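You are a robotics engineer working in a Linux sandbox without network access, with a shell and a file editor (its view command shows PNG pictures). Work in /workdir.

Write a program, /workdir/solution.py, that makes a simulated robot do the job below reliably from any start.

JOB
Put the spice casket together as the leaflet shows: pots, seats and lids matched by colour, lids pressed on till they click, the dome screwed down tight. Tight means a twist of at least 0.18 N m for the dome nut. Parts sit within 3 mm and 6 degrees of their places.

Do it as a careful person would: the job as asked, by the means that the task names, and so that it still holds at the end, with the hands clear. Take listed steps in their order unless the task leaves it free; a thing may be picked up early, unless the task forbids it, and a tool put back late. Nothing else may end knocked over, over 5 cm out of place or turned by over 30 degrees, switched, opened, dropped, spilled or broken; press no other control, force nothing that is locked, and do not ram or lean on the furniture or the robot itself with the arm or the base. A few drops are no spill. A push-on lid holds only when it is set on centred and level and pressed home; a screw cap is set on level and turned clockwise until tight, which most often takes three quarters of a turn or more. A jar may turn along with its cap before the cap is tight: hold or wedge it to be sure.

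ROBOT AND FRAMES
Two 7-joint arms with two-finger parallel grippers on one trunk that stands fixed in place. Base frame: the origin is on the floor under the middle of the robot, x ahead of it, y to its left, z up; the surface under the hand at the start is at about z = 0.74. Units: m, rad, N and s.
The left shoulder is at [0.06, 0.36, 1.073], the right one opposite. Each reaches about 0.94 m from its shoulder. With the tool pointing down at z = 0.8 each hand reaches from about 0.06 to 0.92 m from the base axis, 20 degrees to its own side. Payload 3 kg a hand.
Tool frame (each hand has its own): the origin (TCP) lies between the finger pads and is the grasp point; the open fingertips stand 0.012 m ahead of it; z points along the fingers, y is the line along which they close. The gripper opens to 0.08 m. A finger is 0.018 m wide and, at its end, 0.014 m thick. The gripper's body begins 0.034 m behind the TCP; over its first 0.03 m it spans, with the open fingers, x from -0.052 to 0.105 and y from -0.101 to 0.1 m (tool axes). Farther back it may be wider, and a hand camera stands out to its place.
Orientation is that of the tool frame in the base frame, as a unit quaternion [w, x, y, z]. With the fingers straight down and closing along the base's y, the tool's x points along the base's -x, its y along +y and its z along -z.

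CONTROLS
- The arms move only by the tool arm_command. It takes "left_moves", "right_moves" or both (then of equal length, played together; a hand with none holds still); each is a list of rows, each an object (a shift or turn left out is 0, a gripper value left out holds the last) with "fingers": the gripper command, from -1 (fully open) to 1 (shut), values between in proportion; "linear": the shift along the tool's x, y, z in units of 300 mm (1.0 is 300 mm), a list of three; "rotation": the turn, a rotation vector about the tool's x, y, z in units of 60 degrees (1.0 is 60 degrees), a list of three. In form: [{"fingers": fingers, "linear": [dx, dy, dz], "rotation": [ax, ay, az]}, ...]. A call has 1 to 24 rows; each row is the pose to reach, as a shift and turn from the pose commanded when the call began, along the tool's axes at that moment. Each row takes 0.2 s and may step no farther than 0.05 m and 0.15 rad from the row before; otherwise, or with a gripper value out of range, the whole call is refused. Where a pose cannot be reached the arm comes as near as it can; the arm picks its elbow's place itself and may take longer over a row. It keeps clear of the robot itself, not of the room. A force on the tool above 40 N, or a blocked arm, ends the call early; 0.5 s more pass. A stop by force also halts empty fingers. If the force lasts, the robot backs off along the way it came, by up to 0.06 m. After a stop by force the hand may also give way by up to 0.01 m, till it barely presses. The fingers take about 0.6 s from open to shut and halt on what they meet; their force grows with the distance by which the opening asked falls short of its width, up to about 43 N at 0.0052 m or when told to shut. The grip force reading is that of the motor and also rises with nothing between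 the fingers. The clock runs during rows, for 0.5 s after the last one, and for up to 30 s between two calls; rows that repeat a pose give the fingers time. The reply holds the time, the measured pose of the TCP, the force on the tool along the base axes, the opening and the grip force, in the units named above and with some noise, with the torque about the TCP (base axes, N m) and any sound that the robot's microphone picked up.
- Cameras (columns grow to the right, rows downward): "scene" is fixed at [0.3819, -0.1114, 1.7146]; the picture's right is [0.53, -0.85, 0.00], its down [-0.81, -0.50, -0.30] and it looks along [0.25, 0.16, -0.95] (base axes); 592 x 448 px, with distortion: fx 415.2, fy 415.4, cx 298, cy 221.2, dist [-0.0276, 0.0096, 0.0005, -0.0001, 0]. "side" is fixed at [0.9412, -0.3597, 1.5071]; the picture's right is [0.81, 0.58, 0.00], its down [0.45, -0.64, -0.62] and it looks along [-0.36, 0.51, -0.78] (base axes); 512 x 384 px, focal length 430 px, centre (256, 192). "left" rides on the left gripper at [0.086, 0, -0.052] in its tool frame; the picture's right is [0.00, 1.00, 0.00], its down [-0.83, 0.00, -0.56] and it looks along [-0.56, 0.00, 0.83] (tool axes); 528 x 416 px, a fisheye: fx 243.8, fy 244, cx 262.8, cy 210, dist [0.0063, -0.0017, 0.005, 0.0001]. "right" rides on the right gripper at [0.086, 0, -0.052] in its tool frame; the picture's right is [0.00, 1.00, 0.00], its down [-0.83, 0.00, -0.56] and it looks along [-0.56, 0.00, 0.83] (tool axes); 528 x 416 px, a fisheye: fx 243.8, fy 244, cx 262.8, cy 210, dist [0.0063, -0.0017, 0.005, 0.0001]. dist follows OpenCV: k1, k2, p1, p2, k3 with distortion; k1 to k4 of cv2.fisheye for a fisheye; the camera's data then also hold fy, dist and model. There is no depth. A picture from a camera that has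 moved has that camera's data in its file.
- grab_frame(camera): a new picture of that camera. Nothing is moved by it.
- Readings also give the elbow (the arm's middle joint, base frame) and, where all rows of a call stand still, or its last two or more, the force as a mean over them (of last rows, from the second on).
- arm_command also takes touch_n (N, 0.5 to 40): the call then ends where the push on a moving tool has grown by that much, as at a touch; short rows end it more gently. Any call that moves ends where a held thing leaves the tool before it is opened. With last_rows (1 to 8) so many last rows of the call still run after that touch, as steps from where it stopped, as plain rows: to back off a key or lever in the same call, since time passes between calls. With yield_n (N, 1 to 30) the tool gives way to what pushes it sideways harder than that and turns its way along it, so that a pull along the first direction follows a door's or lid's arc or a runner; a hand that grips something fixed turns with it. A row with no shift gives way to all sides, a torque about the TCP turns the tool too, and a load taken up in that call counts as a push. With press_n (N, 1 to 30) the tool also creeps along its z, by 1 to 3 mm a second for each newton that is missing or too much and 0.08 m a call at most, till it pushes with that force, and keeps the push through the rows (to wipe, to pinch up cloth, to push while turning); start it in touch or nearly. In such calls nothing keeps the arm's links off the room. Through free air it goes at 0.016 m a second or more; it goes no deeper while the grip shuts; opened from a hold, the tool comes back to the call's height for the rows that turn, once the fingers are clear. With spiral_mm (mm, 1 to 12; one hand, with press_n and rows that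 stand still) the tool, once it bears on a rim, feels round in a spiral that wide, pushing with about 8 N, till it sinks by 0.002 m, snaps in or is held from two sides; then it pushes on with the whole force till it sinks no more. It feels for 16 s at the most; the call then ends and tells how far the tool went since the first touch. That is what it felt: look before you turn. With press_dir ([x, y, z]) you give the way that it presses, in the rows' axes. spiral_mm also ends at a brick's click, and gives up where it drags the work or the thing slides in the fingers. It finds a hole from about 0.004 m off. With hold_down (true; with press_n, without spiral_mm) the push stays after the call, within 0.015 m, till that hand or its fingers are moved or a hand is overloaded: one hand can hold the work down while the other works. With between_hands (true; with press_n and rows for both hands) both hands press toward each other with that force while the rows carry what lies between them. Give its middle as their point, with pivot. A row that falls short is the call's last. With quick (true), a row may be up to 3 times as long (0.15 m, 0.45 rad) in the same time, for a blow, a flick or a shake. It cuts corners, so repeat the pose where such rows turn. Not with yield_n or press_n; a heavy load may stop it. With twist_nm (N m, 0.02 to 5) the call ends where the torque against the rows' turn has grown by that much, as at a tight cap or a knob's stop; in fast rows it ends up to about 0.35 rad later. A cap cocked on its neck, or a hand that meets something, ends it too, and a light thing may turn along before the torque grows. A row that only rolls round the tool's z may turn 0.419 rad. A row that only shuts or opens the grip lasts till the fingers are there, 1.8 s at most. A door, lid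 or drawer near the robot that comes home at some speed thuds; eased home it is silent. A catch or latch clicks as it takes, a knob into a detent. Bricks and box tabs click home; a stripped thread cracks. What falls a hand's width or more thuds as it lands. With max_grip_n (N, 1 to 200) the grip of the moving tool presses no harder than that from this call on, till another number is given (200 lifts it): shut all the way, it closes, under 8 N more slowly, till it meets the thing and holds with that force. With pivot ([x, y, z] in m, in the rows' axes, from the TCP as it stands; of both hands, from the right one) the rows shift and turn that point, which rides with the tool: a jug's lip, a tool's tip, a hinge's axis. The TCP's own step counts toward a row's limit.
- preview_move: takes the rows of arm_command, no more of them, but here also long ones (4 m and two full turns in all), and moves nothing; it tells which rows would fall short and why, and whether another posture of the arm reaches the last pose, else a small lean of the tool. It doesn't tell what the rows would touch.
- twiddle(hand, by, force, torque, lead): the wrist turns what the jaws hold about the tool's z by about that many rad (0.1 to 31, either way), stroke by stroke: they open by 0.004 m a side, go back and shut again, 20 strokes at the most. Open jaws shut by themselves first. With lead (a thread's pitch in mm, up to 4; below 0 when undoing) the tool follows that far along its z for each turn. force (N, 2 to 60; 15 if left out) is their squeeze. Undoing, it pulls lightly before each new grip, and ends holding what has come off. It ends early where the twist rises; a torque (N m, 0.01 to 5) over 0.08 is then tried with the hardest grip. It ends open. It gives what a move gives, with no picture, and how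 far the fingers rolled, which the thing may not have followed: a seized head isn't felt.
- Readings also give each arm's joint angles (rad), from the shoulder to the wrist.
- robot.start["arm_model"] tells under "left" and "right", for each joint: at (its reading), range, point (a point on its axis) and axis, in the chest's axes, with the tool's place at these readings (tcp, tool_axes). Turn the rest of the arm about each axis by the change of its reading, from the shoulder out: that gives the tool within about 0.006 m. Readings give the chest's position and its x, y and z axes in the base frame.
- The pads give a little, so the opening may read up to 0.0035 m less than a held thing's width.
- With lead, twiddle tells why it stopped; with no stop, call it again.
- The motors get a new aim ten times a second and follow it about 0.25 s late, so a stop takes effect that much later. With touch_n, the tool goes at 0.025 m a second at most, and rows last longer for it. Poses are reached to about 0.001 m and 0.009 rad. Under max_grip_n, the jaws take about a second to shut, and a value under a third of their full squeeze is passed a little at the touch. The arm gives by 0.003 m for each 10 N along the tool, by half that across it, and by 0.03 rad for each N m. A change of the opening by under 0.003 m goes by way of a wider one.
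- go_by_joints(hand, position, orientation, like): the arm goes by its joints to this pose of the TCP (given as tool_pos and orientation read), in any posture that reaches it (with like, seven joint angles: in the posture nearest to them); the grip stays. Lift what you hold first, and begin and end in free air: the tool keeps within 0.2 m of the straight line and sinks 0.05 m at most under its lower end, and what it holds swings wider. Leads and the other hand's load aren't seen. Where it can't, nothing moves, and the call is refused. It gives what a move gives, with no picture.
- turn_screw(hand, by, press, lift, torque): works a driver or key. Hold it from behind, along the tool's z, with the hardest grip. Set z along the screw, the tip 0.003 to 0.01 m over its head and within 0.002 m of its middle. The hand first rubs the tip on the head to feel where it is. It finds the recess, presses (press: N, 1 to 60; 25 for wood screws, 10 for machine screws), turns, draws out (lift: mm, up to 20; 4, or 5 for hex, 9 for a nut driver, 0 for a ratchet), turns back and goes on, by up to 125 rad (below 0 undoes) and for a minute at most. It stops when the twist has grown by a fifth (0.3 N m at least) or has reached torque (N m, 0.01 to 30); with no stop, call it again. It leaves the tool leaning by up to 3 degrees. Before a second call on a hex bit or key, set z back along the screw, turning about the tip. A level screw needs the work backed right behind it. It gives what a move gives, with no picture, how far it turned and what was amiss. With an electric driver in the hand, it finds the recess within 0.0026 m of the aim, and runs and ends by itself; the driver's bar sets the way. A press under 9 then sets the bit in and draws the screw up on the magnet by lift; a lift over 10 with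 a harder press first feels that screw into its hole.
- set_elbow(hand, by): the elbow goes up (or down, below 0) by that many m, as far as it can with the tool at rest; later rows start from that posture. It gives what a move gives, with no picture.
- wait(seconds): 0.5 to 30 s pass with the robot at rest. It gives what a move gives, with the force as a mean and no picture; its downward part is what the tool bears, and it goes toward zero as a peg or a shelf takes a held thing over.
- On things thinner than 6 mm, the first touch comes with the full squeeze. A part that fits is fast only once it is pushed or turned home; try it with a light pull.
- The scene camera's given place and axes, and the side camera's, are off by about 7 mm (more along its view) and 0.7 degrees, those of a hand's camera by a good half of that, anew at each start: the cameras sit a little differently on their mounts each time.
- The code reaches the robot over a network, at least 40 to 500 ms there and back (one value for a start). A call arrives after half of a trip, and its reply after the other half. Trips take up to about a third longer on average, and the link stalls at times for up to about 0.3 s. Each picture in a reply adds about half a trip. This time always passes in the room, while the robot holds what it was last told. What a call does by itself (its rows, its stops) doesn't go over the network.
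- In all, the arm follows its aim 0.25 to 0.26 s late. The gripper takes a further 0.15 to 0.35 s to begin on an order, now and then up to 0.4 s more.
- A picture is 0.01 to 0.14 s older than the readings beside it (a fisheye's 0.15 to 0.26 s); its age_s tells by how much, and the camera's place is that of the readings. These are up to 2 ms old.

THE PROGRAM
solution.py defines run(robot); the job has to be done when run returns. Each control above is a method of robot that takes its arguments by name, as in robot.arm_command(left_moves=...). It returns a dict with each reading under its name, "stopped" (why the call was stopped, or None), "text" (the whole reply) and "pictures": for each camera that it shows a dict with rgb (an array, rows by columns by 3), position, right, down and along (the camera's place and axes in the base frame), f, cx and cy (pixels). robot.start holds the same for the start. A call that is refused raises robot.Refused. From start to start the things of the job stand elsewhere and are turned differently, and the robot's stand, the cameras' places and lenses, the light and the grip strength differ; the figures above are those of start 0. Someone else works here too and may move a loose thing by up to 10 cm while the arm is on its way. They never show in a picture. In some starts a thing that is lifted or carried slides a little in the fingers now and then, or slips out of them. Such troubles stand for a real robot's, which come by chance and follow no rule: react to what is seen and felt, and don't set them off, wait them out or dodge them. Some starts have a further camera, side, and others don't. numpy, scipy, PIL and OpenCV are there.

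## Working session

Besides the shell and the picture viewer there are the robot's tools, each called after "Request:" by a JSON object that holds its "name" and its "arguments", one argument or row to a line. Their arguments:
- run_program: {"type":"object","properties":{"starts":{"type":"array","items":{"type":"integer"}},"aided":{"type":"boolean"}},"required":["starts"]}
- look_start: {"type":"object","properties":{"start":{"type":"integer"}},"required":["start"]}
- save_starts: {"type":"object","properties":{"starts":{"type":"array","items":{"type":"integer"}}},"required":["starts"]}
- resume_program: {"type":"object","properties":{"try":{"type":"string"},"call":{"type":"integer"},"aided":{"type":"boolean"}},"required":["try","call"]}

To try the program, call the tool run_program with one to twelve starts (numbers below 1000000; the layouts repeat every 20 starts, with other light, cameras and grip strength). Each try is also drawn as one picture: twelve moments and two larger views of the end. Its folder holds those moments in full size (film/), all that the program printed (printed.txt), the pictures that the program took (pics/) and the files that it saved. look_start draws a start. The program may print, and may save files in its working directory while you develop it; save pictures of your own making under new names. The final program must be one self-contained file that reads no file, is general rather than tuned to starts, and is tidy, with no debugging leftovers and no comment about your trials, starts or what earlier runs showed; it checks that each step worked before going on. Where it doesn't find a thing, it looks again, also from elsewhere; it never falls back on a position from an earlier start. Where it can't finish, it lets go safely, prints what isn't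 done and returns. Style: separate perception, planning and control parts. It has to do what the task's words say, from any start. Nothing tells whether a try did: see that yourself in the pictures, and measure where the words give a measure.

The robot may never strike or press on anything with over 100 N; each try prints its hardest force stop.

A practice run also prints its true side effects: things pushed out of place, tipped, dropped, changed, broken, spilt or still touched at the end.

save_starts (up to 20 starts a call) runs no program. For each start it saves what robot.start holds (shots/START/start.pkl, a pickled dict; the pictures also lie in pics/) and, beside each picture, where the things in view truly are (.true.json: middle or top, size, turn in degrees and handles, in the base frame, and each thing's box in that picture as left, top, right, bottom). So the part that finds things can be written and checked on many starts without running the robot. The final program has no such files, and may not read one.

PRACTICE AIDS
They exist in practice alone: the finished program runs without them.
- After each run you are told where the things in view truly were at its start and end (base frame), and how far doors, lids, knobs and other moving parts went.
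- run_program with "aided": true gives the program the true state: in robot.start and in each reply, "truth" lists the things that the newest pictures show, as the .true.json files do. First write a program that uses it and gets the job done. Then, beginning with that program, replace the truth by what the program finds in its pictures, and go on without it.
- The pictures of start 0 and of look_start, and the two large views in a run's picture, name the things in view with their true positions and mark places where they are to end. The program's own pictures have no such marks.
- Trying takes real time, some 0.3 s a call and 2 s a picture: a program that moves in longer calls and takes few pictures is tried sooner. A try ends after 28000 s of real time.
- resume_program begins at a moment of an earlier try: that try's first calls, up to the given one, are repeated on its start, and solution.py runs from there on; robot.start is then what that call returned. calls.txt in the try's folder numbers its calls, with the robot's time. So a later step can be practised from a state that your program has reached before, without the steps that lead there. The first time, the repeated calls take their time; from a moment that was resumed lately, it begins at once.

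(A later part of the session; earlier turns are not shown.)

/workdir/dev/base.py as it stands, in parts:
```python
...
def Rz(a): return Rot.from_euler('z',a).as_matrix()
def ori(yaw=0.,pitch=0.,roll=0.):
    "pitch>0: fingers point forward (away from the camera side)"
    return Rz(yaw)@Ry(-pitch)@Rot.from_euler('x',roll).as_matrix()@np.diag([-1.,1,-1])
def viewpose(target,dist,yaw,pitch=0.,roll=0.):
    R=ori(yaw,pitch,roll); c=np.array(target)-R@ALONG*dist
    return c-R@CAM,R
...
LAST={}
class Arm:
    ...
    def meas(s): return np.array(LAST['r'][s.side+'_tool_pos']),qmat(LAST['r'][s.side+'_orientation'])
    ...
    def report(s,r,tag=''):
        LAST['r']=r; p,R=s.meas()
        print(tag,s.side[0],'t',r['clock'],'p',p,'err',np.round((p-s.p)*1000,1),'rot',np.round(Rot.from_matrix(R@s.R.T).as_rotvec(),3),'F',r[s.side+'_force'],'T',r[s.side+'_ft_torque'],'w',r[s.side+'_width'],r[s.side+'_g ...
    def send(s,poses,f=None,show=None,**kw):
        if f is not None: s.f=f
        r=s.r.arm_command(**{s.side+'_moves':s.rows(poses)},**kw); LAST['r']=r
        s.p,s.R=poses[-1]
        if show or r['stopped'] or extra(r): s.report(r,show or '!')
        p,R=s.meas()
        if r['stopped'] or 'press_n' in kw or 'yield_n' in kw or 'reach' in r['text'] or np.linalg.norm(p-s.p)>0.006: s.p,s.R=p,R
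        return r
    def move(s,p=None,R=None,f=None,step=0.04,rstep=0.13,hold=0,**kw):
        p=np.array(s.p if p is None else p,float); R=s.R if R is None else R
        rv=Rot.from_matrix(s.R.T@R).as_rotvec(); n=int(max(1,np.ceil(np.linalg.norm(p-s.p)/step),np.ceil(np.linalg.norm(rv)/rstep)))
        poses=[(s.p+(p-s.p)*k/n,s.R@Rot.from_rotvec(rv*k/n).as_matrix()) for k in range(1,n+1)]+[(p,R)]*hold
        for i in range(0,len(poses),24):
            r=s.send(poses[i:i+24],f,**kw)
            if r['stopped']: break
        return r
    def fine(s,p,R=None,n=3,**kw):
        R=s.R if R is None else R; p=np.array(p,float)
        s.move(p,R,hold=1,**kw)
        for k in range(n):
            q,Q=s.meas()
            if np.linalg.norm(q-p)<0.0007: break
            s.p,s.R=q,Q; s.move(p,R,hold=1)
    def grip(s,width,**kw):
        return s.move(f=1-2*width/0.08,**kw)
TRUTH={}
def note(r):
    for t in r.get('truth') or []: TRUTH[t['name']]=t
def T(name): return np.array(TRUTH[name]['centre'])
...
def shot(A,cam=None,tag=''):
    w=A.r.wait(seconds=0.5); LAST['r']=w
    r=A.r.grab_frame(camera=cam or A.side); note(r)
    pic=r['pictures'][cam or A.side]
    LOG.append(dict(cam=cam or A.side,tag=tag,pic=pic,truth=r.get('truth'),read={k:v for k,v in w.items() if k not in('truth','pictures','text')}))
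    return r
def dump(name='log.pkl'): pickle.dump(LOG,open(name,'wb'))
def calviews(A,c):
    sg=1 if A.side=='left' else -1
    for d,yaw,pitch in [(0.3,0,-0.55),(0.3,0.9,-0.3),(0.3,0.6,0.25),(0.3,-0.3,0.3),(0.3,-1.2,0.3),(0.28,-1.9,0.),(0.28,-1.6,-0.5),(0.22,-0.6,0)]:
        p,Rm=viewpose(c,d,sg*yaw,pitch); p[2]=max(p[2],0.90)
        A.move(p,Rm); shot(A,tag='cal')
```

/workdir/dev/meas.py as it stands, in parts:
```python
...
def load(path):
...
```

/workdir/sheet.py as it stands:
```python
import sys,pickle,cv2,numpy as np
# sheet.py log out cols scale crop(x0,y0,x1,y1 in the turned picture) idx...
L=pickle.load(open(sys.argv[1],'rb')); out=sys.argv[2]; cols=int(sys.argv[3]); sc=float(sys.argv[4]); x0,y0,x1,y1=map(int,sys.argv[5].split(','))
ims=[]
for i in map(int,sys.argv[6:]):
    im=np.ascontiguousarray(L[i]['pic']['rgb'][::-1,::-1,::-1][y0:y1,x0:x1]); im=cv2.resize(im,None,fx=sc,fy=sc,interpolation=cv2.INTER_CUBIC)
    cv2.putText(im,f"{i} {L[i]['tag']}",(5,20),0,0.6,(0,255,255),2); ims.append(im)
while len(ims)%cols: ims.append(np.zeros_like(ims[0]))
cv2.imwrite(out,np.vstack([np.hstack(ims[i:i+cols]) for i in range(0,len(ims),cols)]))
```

View /workdir/v/a.png

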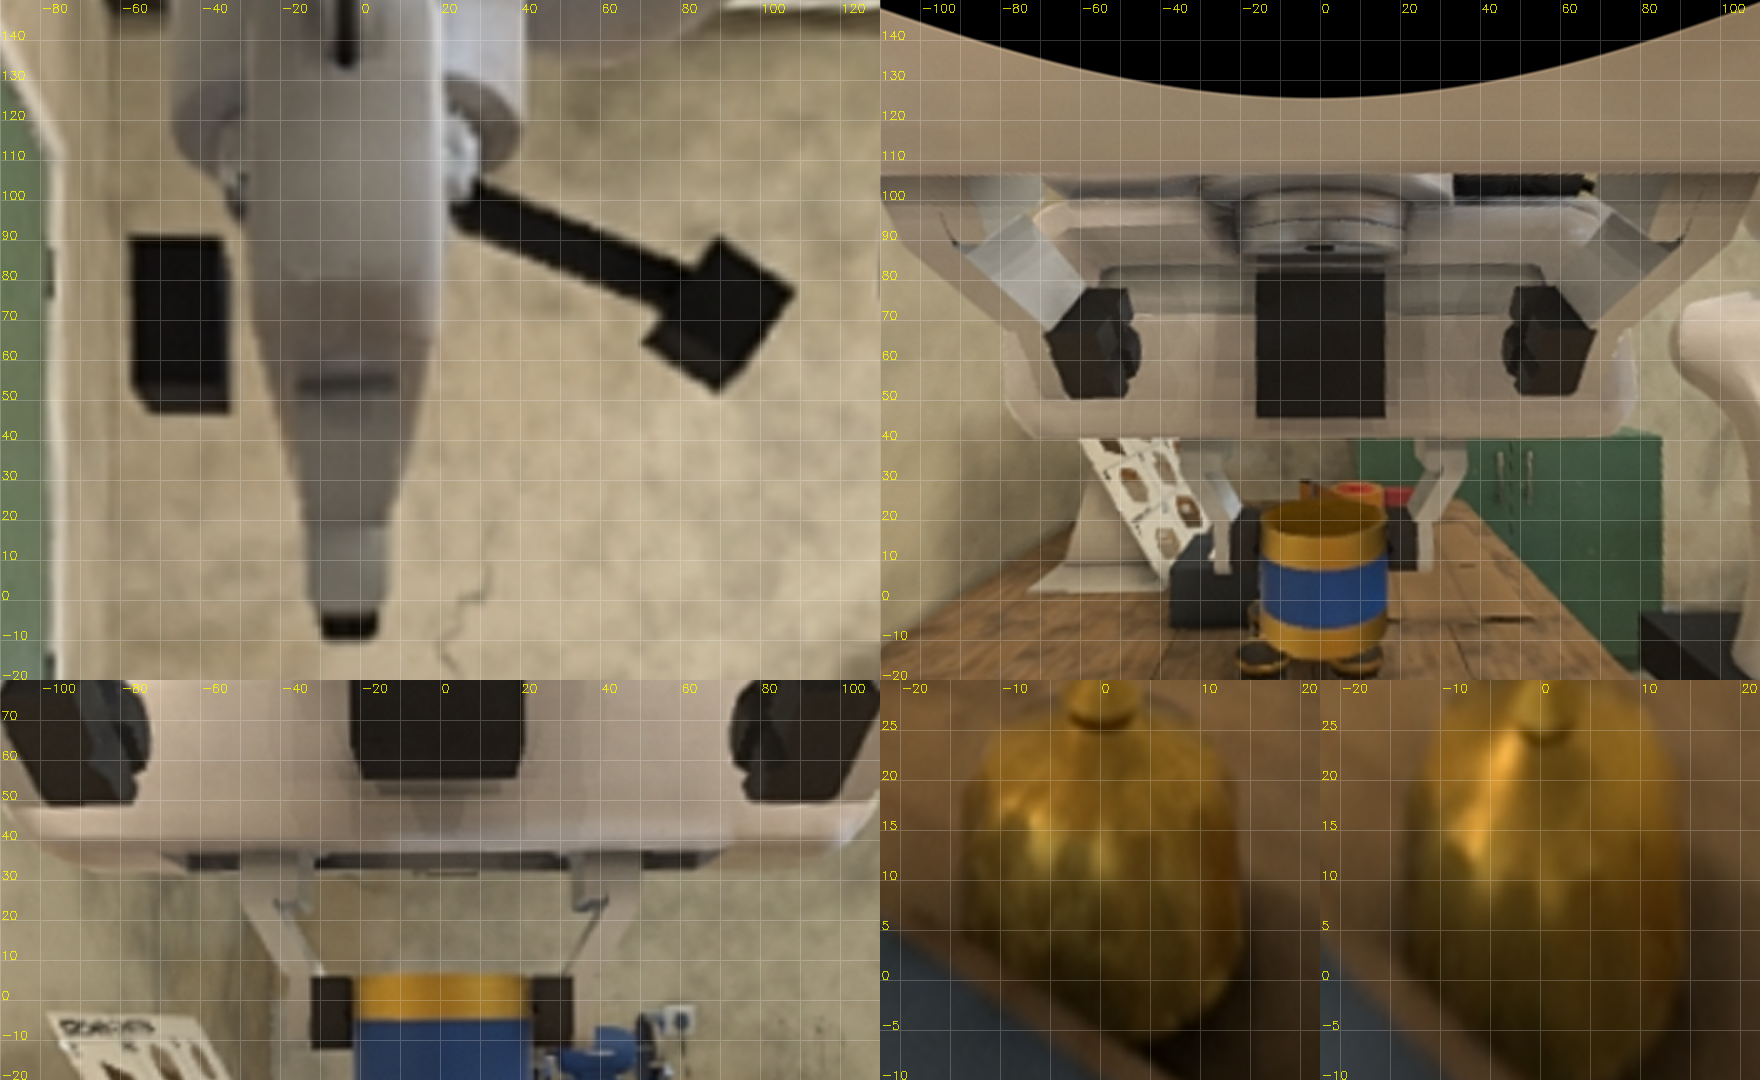

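```bash
cd /workdir; cat >> dev/base.py <<'E'
SH={'left':np.array([0.06,0.36]),'right':np.array([0.06,-0.36])}
def travel(s,p,R,**kw):
    p=np.array(p,float); sg=1 if s.side=='left' else -1
    a,b=s.R[:,2],R[:,2]; c=np.cross(a,b); n=np.linalg.norm(c); sw=c/n*np.arctan2(n,a@b) if n>1e-9 else c*0
    M=(Rot.from_rotvec(sw).as_matrix()@s.R).T@R; tw=np.arctan2(M[1,0],M[0,0])
    az=lambda q:np.arctan2(*(q[:2]-SH[s.side])[::-1])
    q7=LAST['r'][s.side+'_joint angles'][6]
    tw=min((tw+k*2*np.pi for k in(-1,0,1)),key=lambda t:abs(q7+sg*(-t-az(p)+az(s.p))+0.85))
    n=int(np.ceil(max(1,np.linalg.norm(p-s.p)/0.045,np.hypot(tw,np.linalg.norm(sw))/0.14)))
    poses=[(s.p+(p-s.p)*k/n,Rot.from_rotvec(sw*k/n).as_matrix()@s.R@Rz(tw*k/n)) for k in range(1,n+1)]
    for i in range(0,n,20): r=s.send(poses[i:i+20],**kw)
    return r
Arm.travel=travel
def extra(r):
    return ' / '.join(l for l in r['text'].split('\n') if not l.startswith(('clock','left_','right_','chest','left joints','right joints','stops so far','stopped in')))
SEAT={'green':45,'red':-45,'blue':135,'white':-135}
def seat(col):
    a=np.radians(SEAT[col]+TRUTH['casket dish']['yaw']+90); d=T('casket dish')
    return np.array([d[0]+0.04*np.cos(a),d[1]+0.04*np.sin(a),0.752]),a
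def pick(A,name,dz,w,yaw=0.,grip=20):
    c=T(name); A.f=1-2*w/0.08; A.travel([c[0],c[1],0.90],ori(yaw)); shot(A,tag='above '+name); c=T(name)
    A.fine(c+Z*(dz+0.03)); shot(A,tag='near '+name); A.fine(c+Z*dz,step=0.01)
    A.move(f=1,hold=2,max_grip_n=grip,show='grip'); off=A.meas()[0]-c
    A.move([c[0],c[1],0.91],step=0.03); shot(A,tag='held '+name); A.report(LAST['r'],'weight')
    return off
E
cat > dev/e5.py <<'E'
def run(robot):
    note(robot.start)
    L=Arm(robot,'left'); R=Arm(robot,'right')
    R.move([0.35,-0.5,1.05],ori())
    calviews(L,[0.58,0.05,0.75])
    for col,dy in (('blue',0.14),('green',0),('red',0),('white',0)):
        pick(L,col+' spice pot',0.015,0.058,0.3 if col=='green' else 0.)
        s,a=seat(col); L.travel(s+Z*0.16,ori(a+dy)); shot(L,tag='over seat'); s,a=seat(col)
        L.fine(s+Z*(0.034+0.02),step=0.015); shot(L,tag='close seat')
        L.move(s+Z*0.03,step=0.004,touch_n=4,show='seat')
        L.grip(0.05,show='open'); shot(L,tag='seated'); L.move(s+Z*0.16,step=0.02); print(TRUTH[col+' spice pot'],TRUTH['casket dish'])
    for col,dy in (('blue',0.14),('green',0),('red',0),('white',0)):
        pick(L,col+' pot lid',0.013,0.03,0.)
        s,a=seat(col); L.travel(s+Z*0.17,ori(a+dy)); shot(L,tag='over pot'); s=T(col+' spice pot')+Z*0.019
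        L.fine(s+Z*(0.024+0.005),step=0.015); shot(L,tag='close pot')
        L.move(s+Z*0.010,step=0.003,touch_n=3,show='touch')
        for k in range(12):
            r=L.move(L.p-Z*0.001,hold=2,show='push')
            if 'click' in r['text'] or r['stopped']: break
        shot(L,tag='pressed')
        L.grip(0.022,show='open'); L.move(s+Z*0.13,step=0.02); shot(L,tag='lid on'); print(TRUTH[col+' pot lid'],TRUTH[col+' spice pot'],TRUTH['casket dish'])
    dump()
E
cat dev/base.py dev/e5.py > solution.py
```

```text
(no output)
```

Request:
{"name": "run_program", "arguments": {
  "starts": [13],
  "aided": true
}}

```text
start 13: the program ran to its end; ended at 355 s after 299 calls; force stops 0; side effects: none; picture: runs/006_start13/film.png
truly, at the start (base frame, m): casket dish middle [0.62, 0.155, 0.807], turned -90.0 degrees; red spice pot middle [0.7, 0.02, 0.771], turned -90.0 degrees; green spice pot middle [0.507, -0.16, 0.771], turned 19.0 degrees; blue spice pot middle [0.474, -0.04, 0.759], turned -58.0 degrees; white spice pot middle [0.7, -0.056, 0.771], turned -90.0 degrees; engraved dome middle [0.62, 0.342, 0.796], turned -90.0 degrees; red pot lid middle [0.54, -0.056, 0.763], turned -90.0 degrees; green pot lid middle [0.62, 0.02, 0.763], turned -90.0 degrees; blue pot lid middle [0.654, -0.155, 0.763], turned -40.0 degrees; white pot lid middle [0.62, -0.056, 0.763], turned -90.0 degrees; dome nut middle [0.754, -0.133, 0.755], turned -95.0 degrees; tumbler middle [0.606, -0.313, 0.769], turned -90.0 degrees; tumbler middle [0.606, -0.394, 0.769], turned -90.0 degrees; shipping label middle [0.643, -0.52, 0.815], turned -90.0 degrees; tumbler middle [0.525, -0.313, 0.769], turned -90.0 degrees; tumbler middle [0.525, -0.394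, 0.769], turned -90.0 degrees
truly, at the end (base frame, m): casket dish middle [0.621, 0.155, 0.807], turned -90.0 degrees; red spice pot middle [0.65, 0.126, 0.776], turned -135.0 degrees; green spice pot middle [0.65, 0.183, 0.776], turned 46.0 degrees; blue spice pot middle [0.593, 0.182, 0.776], turned 85.0 degrees; white spice pot middle [0.593, 0.126, 0.776], turned 135.0 degrees; engraved dome middle [0.62, 0.342, 0.796], turned -90.0 degrees; red pot lid middle [0.65, 0.126, 0.801], turned -135.0 degrees; green pot lid middle [0.65, 0.183, 0.801], turned -45.0 degrees; blue pot lid middle [0.593, 0.182, 0.801], turned 103.0 degrees; white pot lid middle [0.593, 0.126, 0.801], turned 136.0 degrees; dome nut middle [0.754, -0.133, 0.755], turned -95.0 degrees; blue work board middle [0.62, 0.13, 0.746], turned -90.0 degrees; casket leaflet middle [0.881, 0.139, 0.873], turned -98.0 degrees; brown carton left bottom flap middle [0.338, -0.54, 0.748], turned to 0.0 degrees (shut 90.0, open 0.0); brown carton left wall middle [0.415, -0.54, 0.748], turned to 2.0 degrees (shut 90.0, open 0.0); brown carton front bottom flap middle [0.334, -0.57, 0.742], turned to 0.0 degrees (shut 90.0, open 0.0)
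truly, parts that move: brown carton left bottom flap turns from 90 (shut) to 0 (open) degrees: 0 at the start, 0 to 0 on the way, 0 at the end; brown carton left wall turns from 90 (shut) to 0 (open) degrees: 2 at the start, 2 to 2 on the way, 2 at the end; brown carton front bottom flap turns from 90 (shut) to 0 (open) degrees: 0 at the start, 0 to 0 on the way, 0 at the end
and): the force on the tool changed by as much as was asked; the commanded pose now lies on the row's line, as far along as the tool got | 
push l t 336.4 p [0.5931 0.1265 0.8136] err [0.1 0.  0.9] rot [0. 0. 0.] F [0.4, 0.8, 2.0] T [0.05, 0.01, 0.03] w 0.0129 18.5 | None | 
push l t 337.6 p [0.5932 0.1264 0.8135] err [ 0.2 -0.1  1.8] rot [0. 0. 0.] F [-0.2, 0.1, 4.6] T [0.03, 0.01, -0.02] w 0.0129 18.2 | None | 
push l t 338.8 p [0.5935 0.1262 0.8134] err [ 0.5 -0.3  2.7] rot [0. 0. 0.] F [-1.0, 1.0, 6.9] T [0.02, 0.04, 0.0] w 0.0129 18.7 | None | 
push l t 339.9 p [0.5932 0.1262 0.8134] err [ 0.2 -0.3  3.7] rot [-0.    -0.004  0.   ] F [1.3, -0.5, 8.4] T [0.03, -0.04, 0.03] w 0.0129 18.4 | None | 
push l t 341.1 p [0.5936 0.1257 0.8132] err [ 0.6 -0.8  4.5] rot [-0.    -0.004  0.   ] F [-1.6, 0.2, 9.9] T [0.03, 0.01, 0.01] w 0.0129 18.6 | None | 
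push l t 342.3 p [0.5936 0.1257 0.8132] err [ 0.6 -0.8  5.5] rot [-0.    -0.004  0.   ] F [-1.9, 1.1, 10.0] T [0.01, 0.04, -0.01] w 0.0129 18.2 | None | 
push l t 343.4 p [0.5931 0.1258 0.8121] err [ 0.1 -0.7  5.4] rot [-0.    -0.004  0.   ] F [-1.2, 2.0, 11.1] T [0.01, 0.02, -0.01] w 0.0129 17.9 | None | heard: snap
push l t 344.6 p [0.5933 0.1258 0.8118] err [ 0.3 -0.7  6.1] rot [-0.    -0.004  0.   ] F [-3.8, 0.8, 12.2] T [0.04, 0.02, 0.0] w 0.0129 17.9 | None | 
push l t 345.8 p [0.5934 0.1259 0.8107] err [ 0.1  0.1 -0.1] rot [0. 0. 0.] F [-1.9, 1.3, 12.2] T [0.02, 0.0, -0.01] w 0.0129 17.8 | None | 
push l t 346.9 p [0.5936 0.1259 0.8105] err [0.3 0.1 0.7] rot [0. 0. 0.] F [-2.2, 0.9, 14.2] T [0.0, 0.04, 0.0] w 0.0129 18.2 | None | 
push l t 348.1 p [0.5935 0.1258 0.8104] err [0.2 0.  1.6] rot [ 0.001 -0.002  0.   ] F [-2.5, 1.9, 16.1] T [0.06, 0.03, -0.03] w 0.0129 18.5 | None | 
push l t 349.3 p [0.5936 0.1257 0.8103] err [ 0.3 -0.1  2.5] rot [ 0.001 -0.002  0.   ] F [-2.3, 1.7, 18.5] T [0.07, 0.03, -0.02] w 0.0129 18.6 | None | 
open l t 352.5 p [0.5932 0.1258 0.8105] err [-0.1  0.   2.7] rot [ 0.001 -0.002  0.   ] F [0.6, 0.0, 0.2] T [-0.02, -0.04, 0.02] w 0.0219 0.1 | None | 
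{'name': 'white pot lid', 'centre': [0.593, 0.126, 0.801], 'size': [0.044, 0.044, 0.023], 'yaw': 136.0, 'tilt': 0, 'foot_top_z': [0.789, 0.812]} {'name': 'white spice pot', 'centre': [0.593, 0.126, 0.776], 'size': [0.044, 0.044, 0.038], 'yaw': 135.0, 'tilt': 0, 'foot_top_z': [0.757, 0.795]} {'name': 'casket dish', 'centre': [0.621, 0.155, 0.807], 'size': [0.154, 0.154, 0.11], 'yaw': -90.0, 'tilt': 0, 'foot_top_z': [0.752, 0.862]}
```

```bash
cd /workdir; D=$(ls -d runs/* | tail -1); cut -c1-250 $D/printed.txt | sed -e "s/'size': [^]]*],//g" -e 's/rot \[[^]]*\]//' -e 's/T \[[^]]*\]//' -e 's/the force on the tool changed by as much.*/TOUCH/' | grep -v "^weight"; tail -1 $D/calls.txt
```

```text
grip l t 40.6 p [ 0.4738 -0.04    0.7741] err [-0.2  0.   0.1]  F [-0.8, 0.6, 0.0]  w 0.0438 18.4 | None | 
seat l t 56.7 p [0.5917 0.1832 0.7908] err [-0.  -0.1  8.8]  F [0.1, -0.3, -0.1]  w 0.0438 18.2 | stopped in row 6 (left hand): TOUCH
open l t 58.4 p [0.591  0.1828 0.7909] err [-0.7 -0.4  0.1]  F [0.4, 0.6, 0.6]  w 0.05 0.0 | None | 
{'name': 'blue spice pot', 'centre': [0.591, 0.183, 0.776],  'yaw': 85.0, 'tilt': 0, 'foot_top_z': [0.757, 0.795]} {'name': 'casket dish', 'centre': [0.62, 0.155, 0.807],  'yaw': -90.0, 'tilt
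grip l t 78.0 p [ 0.5067 -0.16    0.7861] err [-0.3  0.   0.1]  F [0.4, -0.3, -0.6]  w 0.0438 17.4 | None | 
seat l t 90.8 p [0.648  0.183  0.7912] err [-0.3 -0.3  9.2]  F [-0.1, 0.5, 0.1]  w 0.0438 17.6 | stopped in row 6 (left hand): TOUCH
open l t 91.9 p [0.6479 0.183  0.7912] err [-0.1  0.   0. ]  F [-0.1, -0.3, -0.5]  w 0.0494 0.1 | None | 
{'name': 'green spice pot', 'centre': [0.648, 0.184, 0.776],  'yaw': 46.0, 'tilt': 0, 'foot_top_z': [0.757, 0.795]} {'name': 'casket dish', 'centre': [0.62, 0.155, 0.807],  'yaw': -90.0, 'til
grip l t 107.0 p [0.6995 0.0198 0.7864] err [-0.5 -0.2  0.4]  F [-0.3, 0.2, -0.1]  w 0.0439 18.1 | None | 
seat l t 119.2 p [0.648  0.1266 0.7912] err [-0.3 -0.1  9.2]  F [-1.0, -0.5, -1.0]  w 0.0439 17.9 | stopped in row 6 (left hand): TOUCH
open l t 120.4 p [0.648  0.1265 0.7912] err [ 0.  -0.1  0. ]  F [0.2, 0.2, 1.1]  w 0.0497 0.0 | None | 
{'name': 'red spice pot', 'centre': [0.649, 0.126, 0.776],  'yaw': -135.0, 'tilt': 0, 'foot_top_z': [0.757, 0.795]} {'name': 'casket dish', 'centre': [0.62, 0.155, 0.807],  'yaw': -90.0, 'til
grip l t 133.5 p [ 0.7003 -0.0557  0.7858] err [ 0.3  0.3 -0.2]  F [1.0, 0.2, 0.0]  w 0.0437 18.1 | None | 
seat l t 147.8 p [0.5919 0.1266 0.791 ] err [ 0.2 -0.1  9. ]  F [0.3, -0.2, 1.1]  w 0.0437 18.1 | stopped in row 6 (left hand): TOUCH
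open l t 148.8 p [0.5919 0.1266 0.791 ] err [0. 0. 0.]  F [-0.6, -0.5, 0.2]  w 0.0499 0.0 | None | 
{'name': 'white spice pot', 'centre': [0.592, 0.127, 0.776],  'yaw': 135.0, 'tilt': 0, 'foot_top_z': [0.757, 0.795]} {'name': 'casket dish', 'centre': [0.62, 0.155, 0.807],  'yaw': -90.0, 'ti
grip l t 169.1 p [ 0.654  -0.1553  0.7762] err [ 0.  -0.3  0.2]  F [0.9, -0.5, 0.5]  w 0.0131 17.5 | None | 
touch l t 184.8 p [0.591  0.1826 0.8145] err [ 0.  -0.4  9.5]  F [-0.3, 0.2, 0.7]  w 0.0132 18.2 | stopped in row 6 (left hand): TOUCH
push l t 186.0 p [0.5911 0.1826 0.8144] err [0.1 0.  0.9]  F [-0.6, 0.5, 2.6]  w 0.0132 18.3 | None | 
push l t 187.1 p [0.5912 0.1826 0.8143] err [0.2 0.  1.8]  F [-0.8, -0.4, 4.4]  w 0.0132 18.2 | None | 
push l t 188.3 p [0.5915 0.1825 0.8142] err [ 0.5 -0.1  2.7]  F [-2.1, 0.2, 6.2]  w 0.0132 18.3 | None | 
push l t 189.5 p [0.592  0.1825 0.8141] err [ 1.  -0.1  3.6]  F [-2.6, 1.2, 9.8]  w 0.0132 19.0 | None | 
push l t 190.6 p [0.5921 0.1822 0.8139] err [ 1.1 -0.4  4.4]  F [-1.5, 1.3, 11.0]  w 0.0132 17.9 | None | 
push l t 191.8 p [0.5917 0.1827 0.8128] err [0.7 0.1 4.3]  F [-0.5, 1.1, 9.0]  w 0.0132 18.9 | None | heard: snap
push l t 193.0 p [0.592  0.1825 0.8126] err [ 1.  -0.1  5.1]  F [-2.0, 1.9, 11.0]  w 0.0132 18.1 | None | 
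push l t 194.1 p [0.592  0.1824 0.8122] err [ 1.  -0.2  5.7]  F [-1.5, 2.4, 12.2]  w 0.0132 18.1 | None | 
push l t 195.3 p [0.5921 0.1825 0.8122] err [ 1.1 -0.1  6.7]  F [-1.2, 1.1, 15.7]  w 0.0132 18.2 | None | 
push l t 196.5 p [0.5921 0.1826 0.8105] err [ 0.   0.1 -0.7]  F [-1.6, 0.7, 13.4]  w 0.0132 18.8 | None | 
push l t 197.7 p [0.5923 0.1825 0.8104] err [0.2 0.  0.2]  F [-1.2, 1.1, 14.0]  w 0.0131 18.5 | None | 
push l t 198.8 p [0.5924 0.1825 0.8103] err [0.3 0.  1.1]  F [-2.6, 1.4, 17.4]  w 0.0131 18.1 | None | 
open l t 202.0 p [0.5924 0.1826 0.8105] err [0.3 0.1 1.3]  F [0.2, 0.7, -0.3]  w 0.0217 0.1 | None | 
{'name': 'blue pot lid', 'centre': [0.592, 0.183, 0.801],  'yaw': 103.0, 'tilt': 0, 'foot_top_z': [0.789, 0.812]} {'name': 'blue spice pot', 'centre': [0.592, 0.183, 0.776],  'yaw': 85.0, 't
grip l t 224.7 p [0.6202 0.0201 0.776 ] err [0.2 0.1 0. ]  F [0.6, -0.1, -0.6]  w 0.013 17.5 | None | 
touch l t 238.9 p [0.6487 0.1829 0.8142] err [ 0.7 -0.1  9.2]  F [0.6, -0.4, 0.5]  w 0.013 17.3 | stopped in row 6 (left hand): TOUCH
push l t 240.1 p [0.6488 0.1829 0.814 ] err [0.1 0.  0.8]  F [0.4, -0.6, 2.6]  w 0.013 17.0 | None | 
push l t 241.2 p [0.6489 0.1828 0.8139] err [ 0.2 -0.1  1.7]  F [-1.2, 0.4, 4.9]  w 0.013 16.7 | None | 
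push l t 242.4 p [0.649  0.183  0.8139] err [0.3 0.1 2.7]  F [0.6, -1.3, 6.5]  w 0.013 17.7 | None | 
push l t 243.6 p [0.6492 0.183  0.8139] err [0.5 0.1 3.7]  F [-0.9, 1.9, 8.9]  w 0.013 17.2 | None | 
push l t 244.7 p [0.6493 0.183  0.8139] err [0.6 0.1 4.7]  F [-0.9, 1.3, 8.9]  w 0.013 17.2 | None | 
push l t 245.9 p [0.6492 0.183  0.8138] err [0.5 0.1 5.6]  F [-0.3, 0.1, 11.9]  w 0.013 17.2 | None | 
push l t 247.1 p [0.6492 0.183  0.8124] err [0.5 0.1 5.2]  F [-1.4, 1.4, 11.1]  w 0.013 17.5 | None | heard: snap
push l t 248.2 p [0.6496 0.1829 0.812 ] err [0.9 0.  5.8]  F [-2.8, 1.4, 12.7]  w 0.013 17.7 | None | 
push l t 249.4 p [0.6497 0.1831 0.8119] err [1.  0.2 6.7]  F [-1.9, 0.4, 13.6]  w 0.013 17.1 | None | 
push l t 250.6 p [0.6495 0.1831 0.8106] err [-0.2  0.  -0.3]  F [-0.2, 0.4, 12.4]  w 0.013 17.8 | None | 
push l t 251.7 p [0.6498 0.1831 0.8104] err [0.1 0.  0.5]  F [-2.0, -0.4, 15.6]  w 0.013 17.3 | None | 
push l t 252.9 p [0.6498 0.1831 0.8103] err [0.1 0.  1.4]  F [-2.5, 1.3, 16.0]  w 0.013 17.4 | None | 
open l t 256.1 p [0.6493 0.1831 0.8104] err [-0.4  0.   1.5]  F [-0.2, 1.6, -0.6]  w 0.0219 0.1 | None | 
{'name': 'green pot lid', 'centre': [0.649, 0.183, 0.801],  'yaw': -45.0, 'tilt': 0, 'foot_top_z': [0.789, 0.812]} {'name': 'green spice pot', 'centre': [0.649, 0.183, 0.776],  'yaw': 46.0, 
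grip l t 272.4 p [ 0.5404 -0.0559  0.7754] err [ 0.4  0.1 -0.6]  F [0.0, -0.1, 0.4]  w 0.0127 17.7 | None | 
touch l t 286.1 p [0.6496 0.126  0.8138] err [0.6 0.  8.8]  F [-0.2, 0.1, 0.7]  w 0.0127 17.5 | stopped in row 6 (left hand): TOUCH
push l t 287.2 p [0.6496 0.126  0.8137] err [0.  0.  0.9]  F [-0.4, -0.1, 2.8]  w 0.0127 17.6 | None | 
push l t 288.4 p [0.6498 0.1259 0.8136] err [ 0.2 -0.1  1.8]  F [-0.6, 0.5, 4.3]  w 0.0127 17.7 | None | 
push l t 289.6 p [0.6501 0.1257 0.8136] err [ 0.5 -0.3  2.8]  F [-1.1, 0.9, 6.1]  w 0.0127 17.6 | None | 
push l t 291.0 p [0.65   0.1253 0.8134] err [ 0.4 -0.7  3.6]  F [-0.6, 0.7, 8.5]  w 0.0128 17.7 | None | 
push l t 292.2 p [0.6501 0.1255 0.8133] err [ 0.5 -0.5  4.5]  F [-2.0, -0.4, 9.6]  w 0.0127 17.8 | None | 
push l t 293.3 p [0.65   0.1257 0.8123] err [ 0.4 -0.3  4.5]  F [-4.2, 1.7, 9.8]  w 0.0127 17.5 | None | heard: snap
push l t 294.5 p [0.6502 0.1257 0.8121] err [ 0.6 -0.3  5.3]  F [-4.6, 2.5, 12.0]  w 0.0127 17.9 | None | 
push l t 295.7 p [0.6503 0.1256 0.8115] err [ 0.7 -0.4  5.7]  F [-1.5, 1.1, 12.1]  w 0.0128 17.9 | None | 
push l t 296.8 p [0.6504 0.1253 0.8105] err [ 0.8 -0.7  5.7]  F [-3.1, 1.3, 12.5]  w 0.0127 17.4 | None | 
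push l t 298.0 p [0.6504 0.1253 0.8105] err [ 0.8 -0.7  6.7]  F [-3.0, 0.7, 13.5]  w 0.0127 17.2 | None | 
push l t 299.1 p [0.6504 0.1253 0.8103] err [0.  0.  0.8]  F [-2.4, 1.1, 15.3]  w 0.0127 17.8 | None | 
push l t 300.3 p [0.6505 0.1253 0.8103] err [0.1 0.  1.8]  F [-3.3, 1.7, 16.7]  w 0.0127 17.6 | None | 
open l t 303.5 p [0.6503 0.1255 0.8104] err [-0.1  0.2  1.9]  F [0.6, -0.1, -0.8]  w 0.022 0.0 | None | 
{'name': 'red pot lid', 'centre': [0.65, 0.126, 0.801],  'yaw': -135.0, 'tilt': 0, 'foot_top_z': [0.789, 0.812]} {'name': 'red spice pot', 'centre': [0.65, 0.126, 0.776],  'yaw': -135.0, 'ti
grip l t 319.3 p [ 0.6205 -0.0564  0.7756] err [ 0.5 -0.4 -0.4]  F [-0.4, 1.0, -0.2]  w 0.013 18.4 | None | 
touch l t 335.2 p [0.593  0.1265 0.8137] err [0.  0.5 8.7]  F [1.0, -0.2, -0.1]  w 0.0129 18.7 | stopped in row 6 (left hand): TOUCH
push l t 336.4 p [0.5931 0.1265 0.8136] err [0.1 0.  0.9]  F [0.4, 0.8, 2.0]  w 0.0129 18.5 | None | 
push l t 337.6 p [0.5932 0.1264 0.8135] err [ 0.2 -0.1  1.8]  F [-0.2, 0.1, 4.6]  w 0.0129 18.2 | None | 
push l t 338.8 p [0.5935 0.1262 0.8134] err [ 0.5 -0.3  2.7]  F [-1.0, 1.0, 6.9]  w 0.0129 18.7 | None | 
push l t 339.9 p [0.5932 0.1262 0.8134] err [ 0.2 -0.3  3.7]  F [1.3, -0.5, 8.4]  w 0.0129 18.4 | None | 
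push l t 341.1 p [0.5936 0.1257 0.8132] err [ 0.6 -0.8  4.5]  F [-1.6, 0.2, 9.9]  w 0.0129 18.6 | None | 
push l t 342.3 p [0.5936 0.1257 0.8132] err [ 0.6 -0.8  5.5]  F [-1.9, 1.1, 10.0]  w 0.0129 18.2 | None | 
push l t 343.4 p [0.5931 0.1258 0.8121] err [ 0.1 -0.7  5.4]  F [-1.2, 2.0, 11.1]  w 0.0129 17.9 | None | heard: snap
push l t 344.6 p [0.5933 0.1258 0.8118] err [ 0.3 -0.7  6.1]  F [-3.8, 0.8, 12.2]  w 0.0129 17.9 | None | 
push l t 345.8 p [0.5934 0.1259 0.8107] err [ 0.1  0.1 -0.1]  F [-1.9, 1.3, 12.2]  w 0.0129 17.8 | None | 
push l t 346.9 p [0.5936 0.1259 0.8105] err [0.3 0.1 0.7]  F [-2.2, 0.9, 14.2]  w 0.0129 18.2 | None | 
push l t 348.1 p [0.5935 0.1258 0.8104] err [0.2 0.  1.6]  F [-2.5, 1.9, 16.1]  w 0.0129 18.5 | None | 
push l t 349.3 p [0.5936 0.1257 0.8103] err [ 0.3 -0.1  2.5]  F [-2.3, 1.7, 18.5]  w 0.0129 18.6 | None | 
open l t 352.5 p [0.5932 0.1258 0.8105] err [-0.1  0.   2.7]  F [0.6, 0.0, 0.2]  w 0.0219 0.1 | None | 
{'name': 'white pot lid', 'centre': [0.593, 0.126, 0.801],  'yaw': 136.0, 'tilt': 0, 'foot_top_z': [0.789, 0.812]} {'name': 'white spice pot', 'centre': [0.593, 0.126, 0.776],  'yaw': 135.0,
299 355.4 s grab_frame
```

```bash
cd /workdir; cat > dev/e6.py <<'E'
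def run(robot):
    note(robot.start); LAST['r']=robot.wait(seconds=0.5)
    L=Arm(robot,'left'); R=Arm(robot,'right')
    L.travel([0.6,0.15,0.98],ori()); shot(L); shot(L,'scene')
    c=T('engraved dome'); L.f=1-2*0.045/0.08; L.travel([c[0],c[1],0.92],ori(0)); shot(L,tag='above dome')
    L.fine([c[0],c[1],0.87]); shot(L,tag='near dome'); L.fine([c[0],c[1],0.752+0.087],step=0.01)
    L.move(f=1,hold=2,max_grip_n=200,show='grip'); shot(L,tag='grip dome')
    L.move([c[0],c[1],0.97],step=0.02); shot(L,tag='held dome'); L.report(LAST['r'],'weight')
    d=T('casket dish'); L.move([d[0],d[1],0.97]); shot(L,tag='over dish')
    L.fine([d[0],d[1],0.752+0.087+0.055],step=0.015); shot(L,tag='close')
    for k in range(3):
        r=L.move([d[0],d[1],0.752+0.087+0.005],step=0.004,touch_n=5,show='lower')
        break
    shot(L,tag='dome on')
    L.grip(0.045,show='open'); L.move([d[0],d[1],0.90]); shot(L,tag='dome on'); print(TRUTH['engraved dome'],TRUTH['casket dish'])
    L.move([d[0],d[1],0.93]); shot(L,tag='dome on'); L.move([d[0]+0.06,d[1],0.93]); shot(L,tag='dome on')
    L.move([d[0]-0.05,d[1],0.90],ori(0,0.5)); shot(L,tag='dome on')
    L.travel([0.45,0.5,1.05],ori())
    R.travel([0.55,-0.1,1.0],ori())
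    calviews(R,[0.58,-0.08,0.75])
    shot(R,'scene')
    pick(R,'dome nut',0.001,0.04,0.)
    tg=np.array([0.5,0.03,1.05]); R.travel(tg,ori(np.pi/2))
    for pitch,rp in ((0.95,0),(0.95,0.6),(0.95,1.0)):
        R.move(tg,ori(np.pi/2,rp))
        p,Rm=viewpose(tg-Z*0.01,0.17,-np.pi/2,pitch)
        L.travel(p+[0,0.08,0],Rm); L.move(p,Rm); shot(L,tag='other nut')
    L.move(p+[0,0.1,0],Rm); L.travel([0.45,0.55,1.05],ori())
    d=T('casket dish')
    R.travel([d[0],d[1],0.93],ori(2.2)); shot(R,tag='nut over')
    R.fine([d[0],d[1],0.862+0.016+0.008],step=0.015); shot(R,tag='nut close')
    R.move([d[0],d[1],0.86],step=0.003,touch_n=3,show='touch'); shot(R,tag='nut on')
    dump()
E
cat dev/base.py dev/e6.py > solution.py
```

```text
(no output)
```

Request:
{"name": "resume_program", "arguments": {
  "try": "runs/006_start13",
  "call": 299,
  "aided": true
}}

```text
start 13: the program ran to its end; ended at 479 s after 116 calls; force stops 0; side effects: casket nut is still touched; picture: runs/007_start13/film.png
truly, at the start (base frame, m): casket dish middle [0.62, 0.155, 0.807], turned -90.0 degrees; red spice pot middle [0.7, 0.02, 0.771], turned -90.0 degrees; green spice pot middle [0.507, -0.16, 0.771], turned 19.0 degrees; blue spice pot middle [0.474, -0.04, 0.759], turned -58.0 degrees; white spice pot middle [0.7, -0.056, 0.771], turned -90.0 degrees; engraved dome middle [0.62, 0.342, 0.796], turned -90.0 degrees; red pot lid middle [0.54, -0.056, 0.763], turned -90.0 degrees; green pot lid middle [0.62, 0.02, 0.763], turned -90.0 degrees; blue pot lid middle [0.654, -0.155, 0.763], turned -40.0 degrees; white pot lid middle [0.62, -0.056, 0.763], turned -90.0 degrees; dome nut middle [0.754, -0.133, 0.755], turned -95.0 degrees; tumbler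 middle [0.606, -0.313, 0.769], turned -90.0 degrees; tumbler middle [0.606, -0.394, 0.769], turned -90.0 degrees; shipping label middle [0.643, -0.52, 0.815], turned -90.0 degrees; tumbler middle [0.525, -0.313, 0.769], turned -90.0 degrees; tumbler middle [0.525, -0.394, 0.769], turned -90.0 degrees
truly, at the end (base frame, m): casket dish middle [0.621, 0.154, 0.807], turned -90.0 degrees; red spice pot middle [0.65, 0.126, 0.776], turned -135.0 degrees; green spice pot middle [0.65, 0.182, 0.776], turned 47.0 degrees; blue spice pot middle [0.594, 0.182, 0.776], turned 83.0 degrees; white spice pot middle [0.594, 0.126, 0.776], turned 132.0 degrees; engraved dome middle [0.622, 0.153, 0.807], turned -90.0 degrees; red pot lid middle [0.65, 0.126, 0.801], turned -135.0 degrees; green pot lid middle [0.65, 0.182, 0.801], turned -45.0 degrees; blue pot lid middle [0.594, 0.182, 0.801], turned 102.0 degrees; white pot lid middle [0.594, 0.126, 0.801], turned 135.0 degrees; dome nut middle [0.621, 0.154, 0.874], turned 30.0 degrees; blue work board middle [0.62, 0.13, 0.746], turned -90.0 degrees; casket leaflet middle [0.881, 0.139, 0.873], turned -98.0 degrees; unfinished tray middle [0.675, 0.625, 0.761], turned -150.0 degrees; tumbler middle [0.606, -0.232, 0.769], turned -90.0 degrees; tumbler middle [0.525, -0.232, 0.769], turned -90.0 degrees
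truly, parts that move: brown carton left bottom flap turns from 90 (shut) to 0 (open) degrees: 0 at the start, 0 to 0 on the way, 0 at the end; brown carton left wall turns from 90 (shut) to 0 (open) degrees: 2 at the start, 2 to 2 on the way, 2 at the end; brown carton front bottom flap turns from 90 (shut) to 0 (open) degrees: 0 at the start, 0 to 0 on the way, 0 at the end; brown carton left top flap turns from 90 (shut) to 0 (open) degrees: 0 at the start, 0 to 0 on the way, 0 at the end
grip l t 373.2 p [0.6199 0.3422 0.8384] err [-0.1  0.2 -0.6] rot [ 0.    -0.002  0.002] F [0.4, -0.5, 0.5] T [0.17, 0.05, -0.05] w 0.029 37.0 | None | 
weight l t 377.4 p [0.6197 0.3425 0.9692] err [-0.3  0.5 -0.8] rot [ 0.    -0.002  0.002] F [-0.2, 0.5, -2.3] T [-0.01, -0.01, 0.0] w 0.029 37.2 | None | 
lower l t 387.7 p [0.622  0.1532 0.8495] err [ 0.  -0.8  5.5] rot [-0.002 -0.002  0.006] F [0.4, -0.2, -2.6] T [0.01, 0.0, 0.0] w 0.029 37.1 | stopped in row 13 (left hand): the force on the tool changed by as much as was asked; the commanded pose now lies on the row's line, as far along as the tool got | 
open l t 390.0 p [0.6222 0.1532 0.8497] err [0.2 0.  0.2] rot [0. 0. 0.] F [-0.5, -0.4, 0.2] T [0.0, -0.02, 0.0] w 0.0448 0.1 | None | 
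{'name': 'engraved dome', 'centre': [0.622, 0.153, 0.807], 'size': [0.152, 0.152, 0.089], 'yaw': -90.0, 'tilt': 0, 'foot_top_z': [0.763, 0.852]} {'name': 'casket dish', 'centre': [0.622, 0.154, 0.807], 'size': [0.154, 0.154, 0.11], 'yaw': -90.0, 'tilt': 0, 'foot_top_z': [0.752, 0.862]}
grip r t 442.3 p [ 0.7536 -0.1334  0.756 ] err [-0.4 -0.4  0. ] rot [0.    0.    0.004] F [-0.7, -0.4, 0.1] T [-0.01, -0.03, 0.0] w 0.0275 18.1 | None | 
weight r t 445.2 p [ 0.7531 -0.1324  0.9096] err [-0.9  0.6 -0.4] rot [0.    0.    0.004] F [-0.6, 0.5, -0.7] T [0.04, -0.05, -0.01] w 0.0275 18.2 | None | 
touch r t 477.4 p [0.6219 0.1539 0.8757] err [-0.1 -0.1 15.7] rot [ 0.002 -0.001  0.001] F [-0.4, -0.6, 0.3] T [0.04, -0.02, 0.0] w 0.0275 18.4 | stopped in row 5 (right hand): the force on the tool changed by as much as was asked; the commanded pose now lies on the row's line, as far along as the tool got |
```

```bash
cd /workdir; cat > pr.sh <<'E'
D=$(ls -d runs/* | tail -1); echo $D; cut -c1-330 $D/printed.txt | sed -e "s/'size': [^]]*],//g" -e 's/rot \[[^]]*\]//' -e 's/the force on the tool changed by as much[^|]*/TOUCH/' ; tail -1 $D/calls.txt
E
bash pr.sh
```

```text
runs/007_start13
grip l t 373.2 p [0.6199 0.3422 0.8384] err [-0.1  0.2 -0.6]  F [0.4, -0.5, 0.5] T [0.17, 0.05, -0.05] w 0.029 37.0 | None | 
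weight l t 377.4 p [0.6197 0.3425 0.9692] err [-0.3  0.5 -0.8]  F [-0.2, 0.5, -2.3] T [-0.01, -0.01, 0.0] w 0.029 37.2 | None | 
lower l t 387.7 p [0.622  0.1532 0.8495] err [ 0.  -0.8  5.5]  F [0.4, -0.2, -2.6] T [0.01, 0.0, 0.0] w 0.029 37.1 | stopped in row 13 (left hand): TOUCH| 
open l t 390.0 p [0.6222 0.1532 0.8497] err [0.2 0.  0.2]  F [-0.5, -0.4, 0.2] T [0.0, -0.02, 0.0] w 0.0448 0.1 | None | 
{'name': 'engraved dome', 'centre': [0.622, 0.153, 0.807],  'yaw': -90.0, 'tilt': 0, 'foot_top_z': [0.763, 0.852]} {'name': 'casket dish', 'centre': [0.622, 0.154, 0.807],  'yaw': -90.0, 'tilt': 0, 'foot_top_z': [0.752, 0.862]}
grip r t 442.3 p [ 0.7536 -0.1334  0.756 ] err [-0.4 -0.4  0. ]  F [-0.7, -0.4, 0.1] T [-0.01, -0.03, 0.0] w 0.0275 18.1 | None | 
weight r t 445.2 p [ 0.7531 -0.1324  0.9096] err [-0.9  0.6 -0.4]  F [-0.6, 0.5, -0.7] T [0.04, -0.05, -0.01] w 0.0275 18.2 | None | 
touch r t 477.4 p [0.6219 0.1539 0.8757] err [-0.1 -0.1 15.7]  F [-0.4, -0.6, 0.3] T [0.04, -0.02, 0.0] w 0.0275 18.4 | stopped in row 5 (right hand): TOUCH| 
415 478.5 s grab_frame
```

```bash
cd /workdir; D=runs/007_start13; python3 -c "
import pickle
L=pickle.load(open('$D/log.pkl','rb')); print([(i,e['tag']) for i,e in enumerate(L)])"; python3 sheet.py $D/log.pkl v/a.png 5 0.76 0,0,528,416 0 3 5 6 7 9 10 12 23 24 25 27 28 29 30
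```

```text
[(0, ''), (1, ''), (2, 'above dome'), (3, 'near dome'), (4, 'grip dome'), (5, 'held dome'), (6, 'over dish'), (7, 'close'), (8, 'dome on'), (9, 'dome on'), (10, 'dome on'), (11, 'dome on'), (12, 'dome on'), (13, 'cal'), (14, 'cal'), (15, 'cal'), (16, 'cal'), (17, 'cal'), (18, 'cal'), (19, 'cal'), (20, 'cal'), (21, ''), (22, 'above dome nut'), (23, 'near dome nut'), (24, 'held dome nut'), (25, 'other nut'), (26, 'other nut'), (27, 'other nut'), (28, 'nut over'), (29, 'nut close'), (30, 'nut on')]
```

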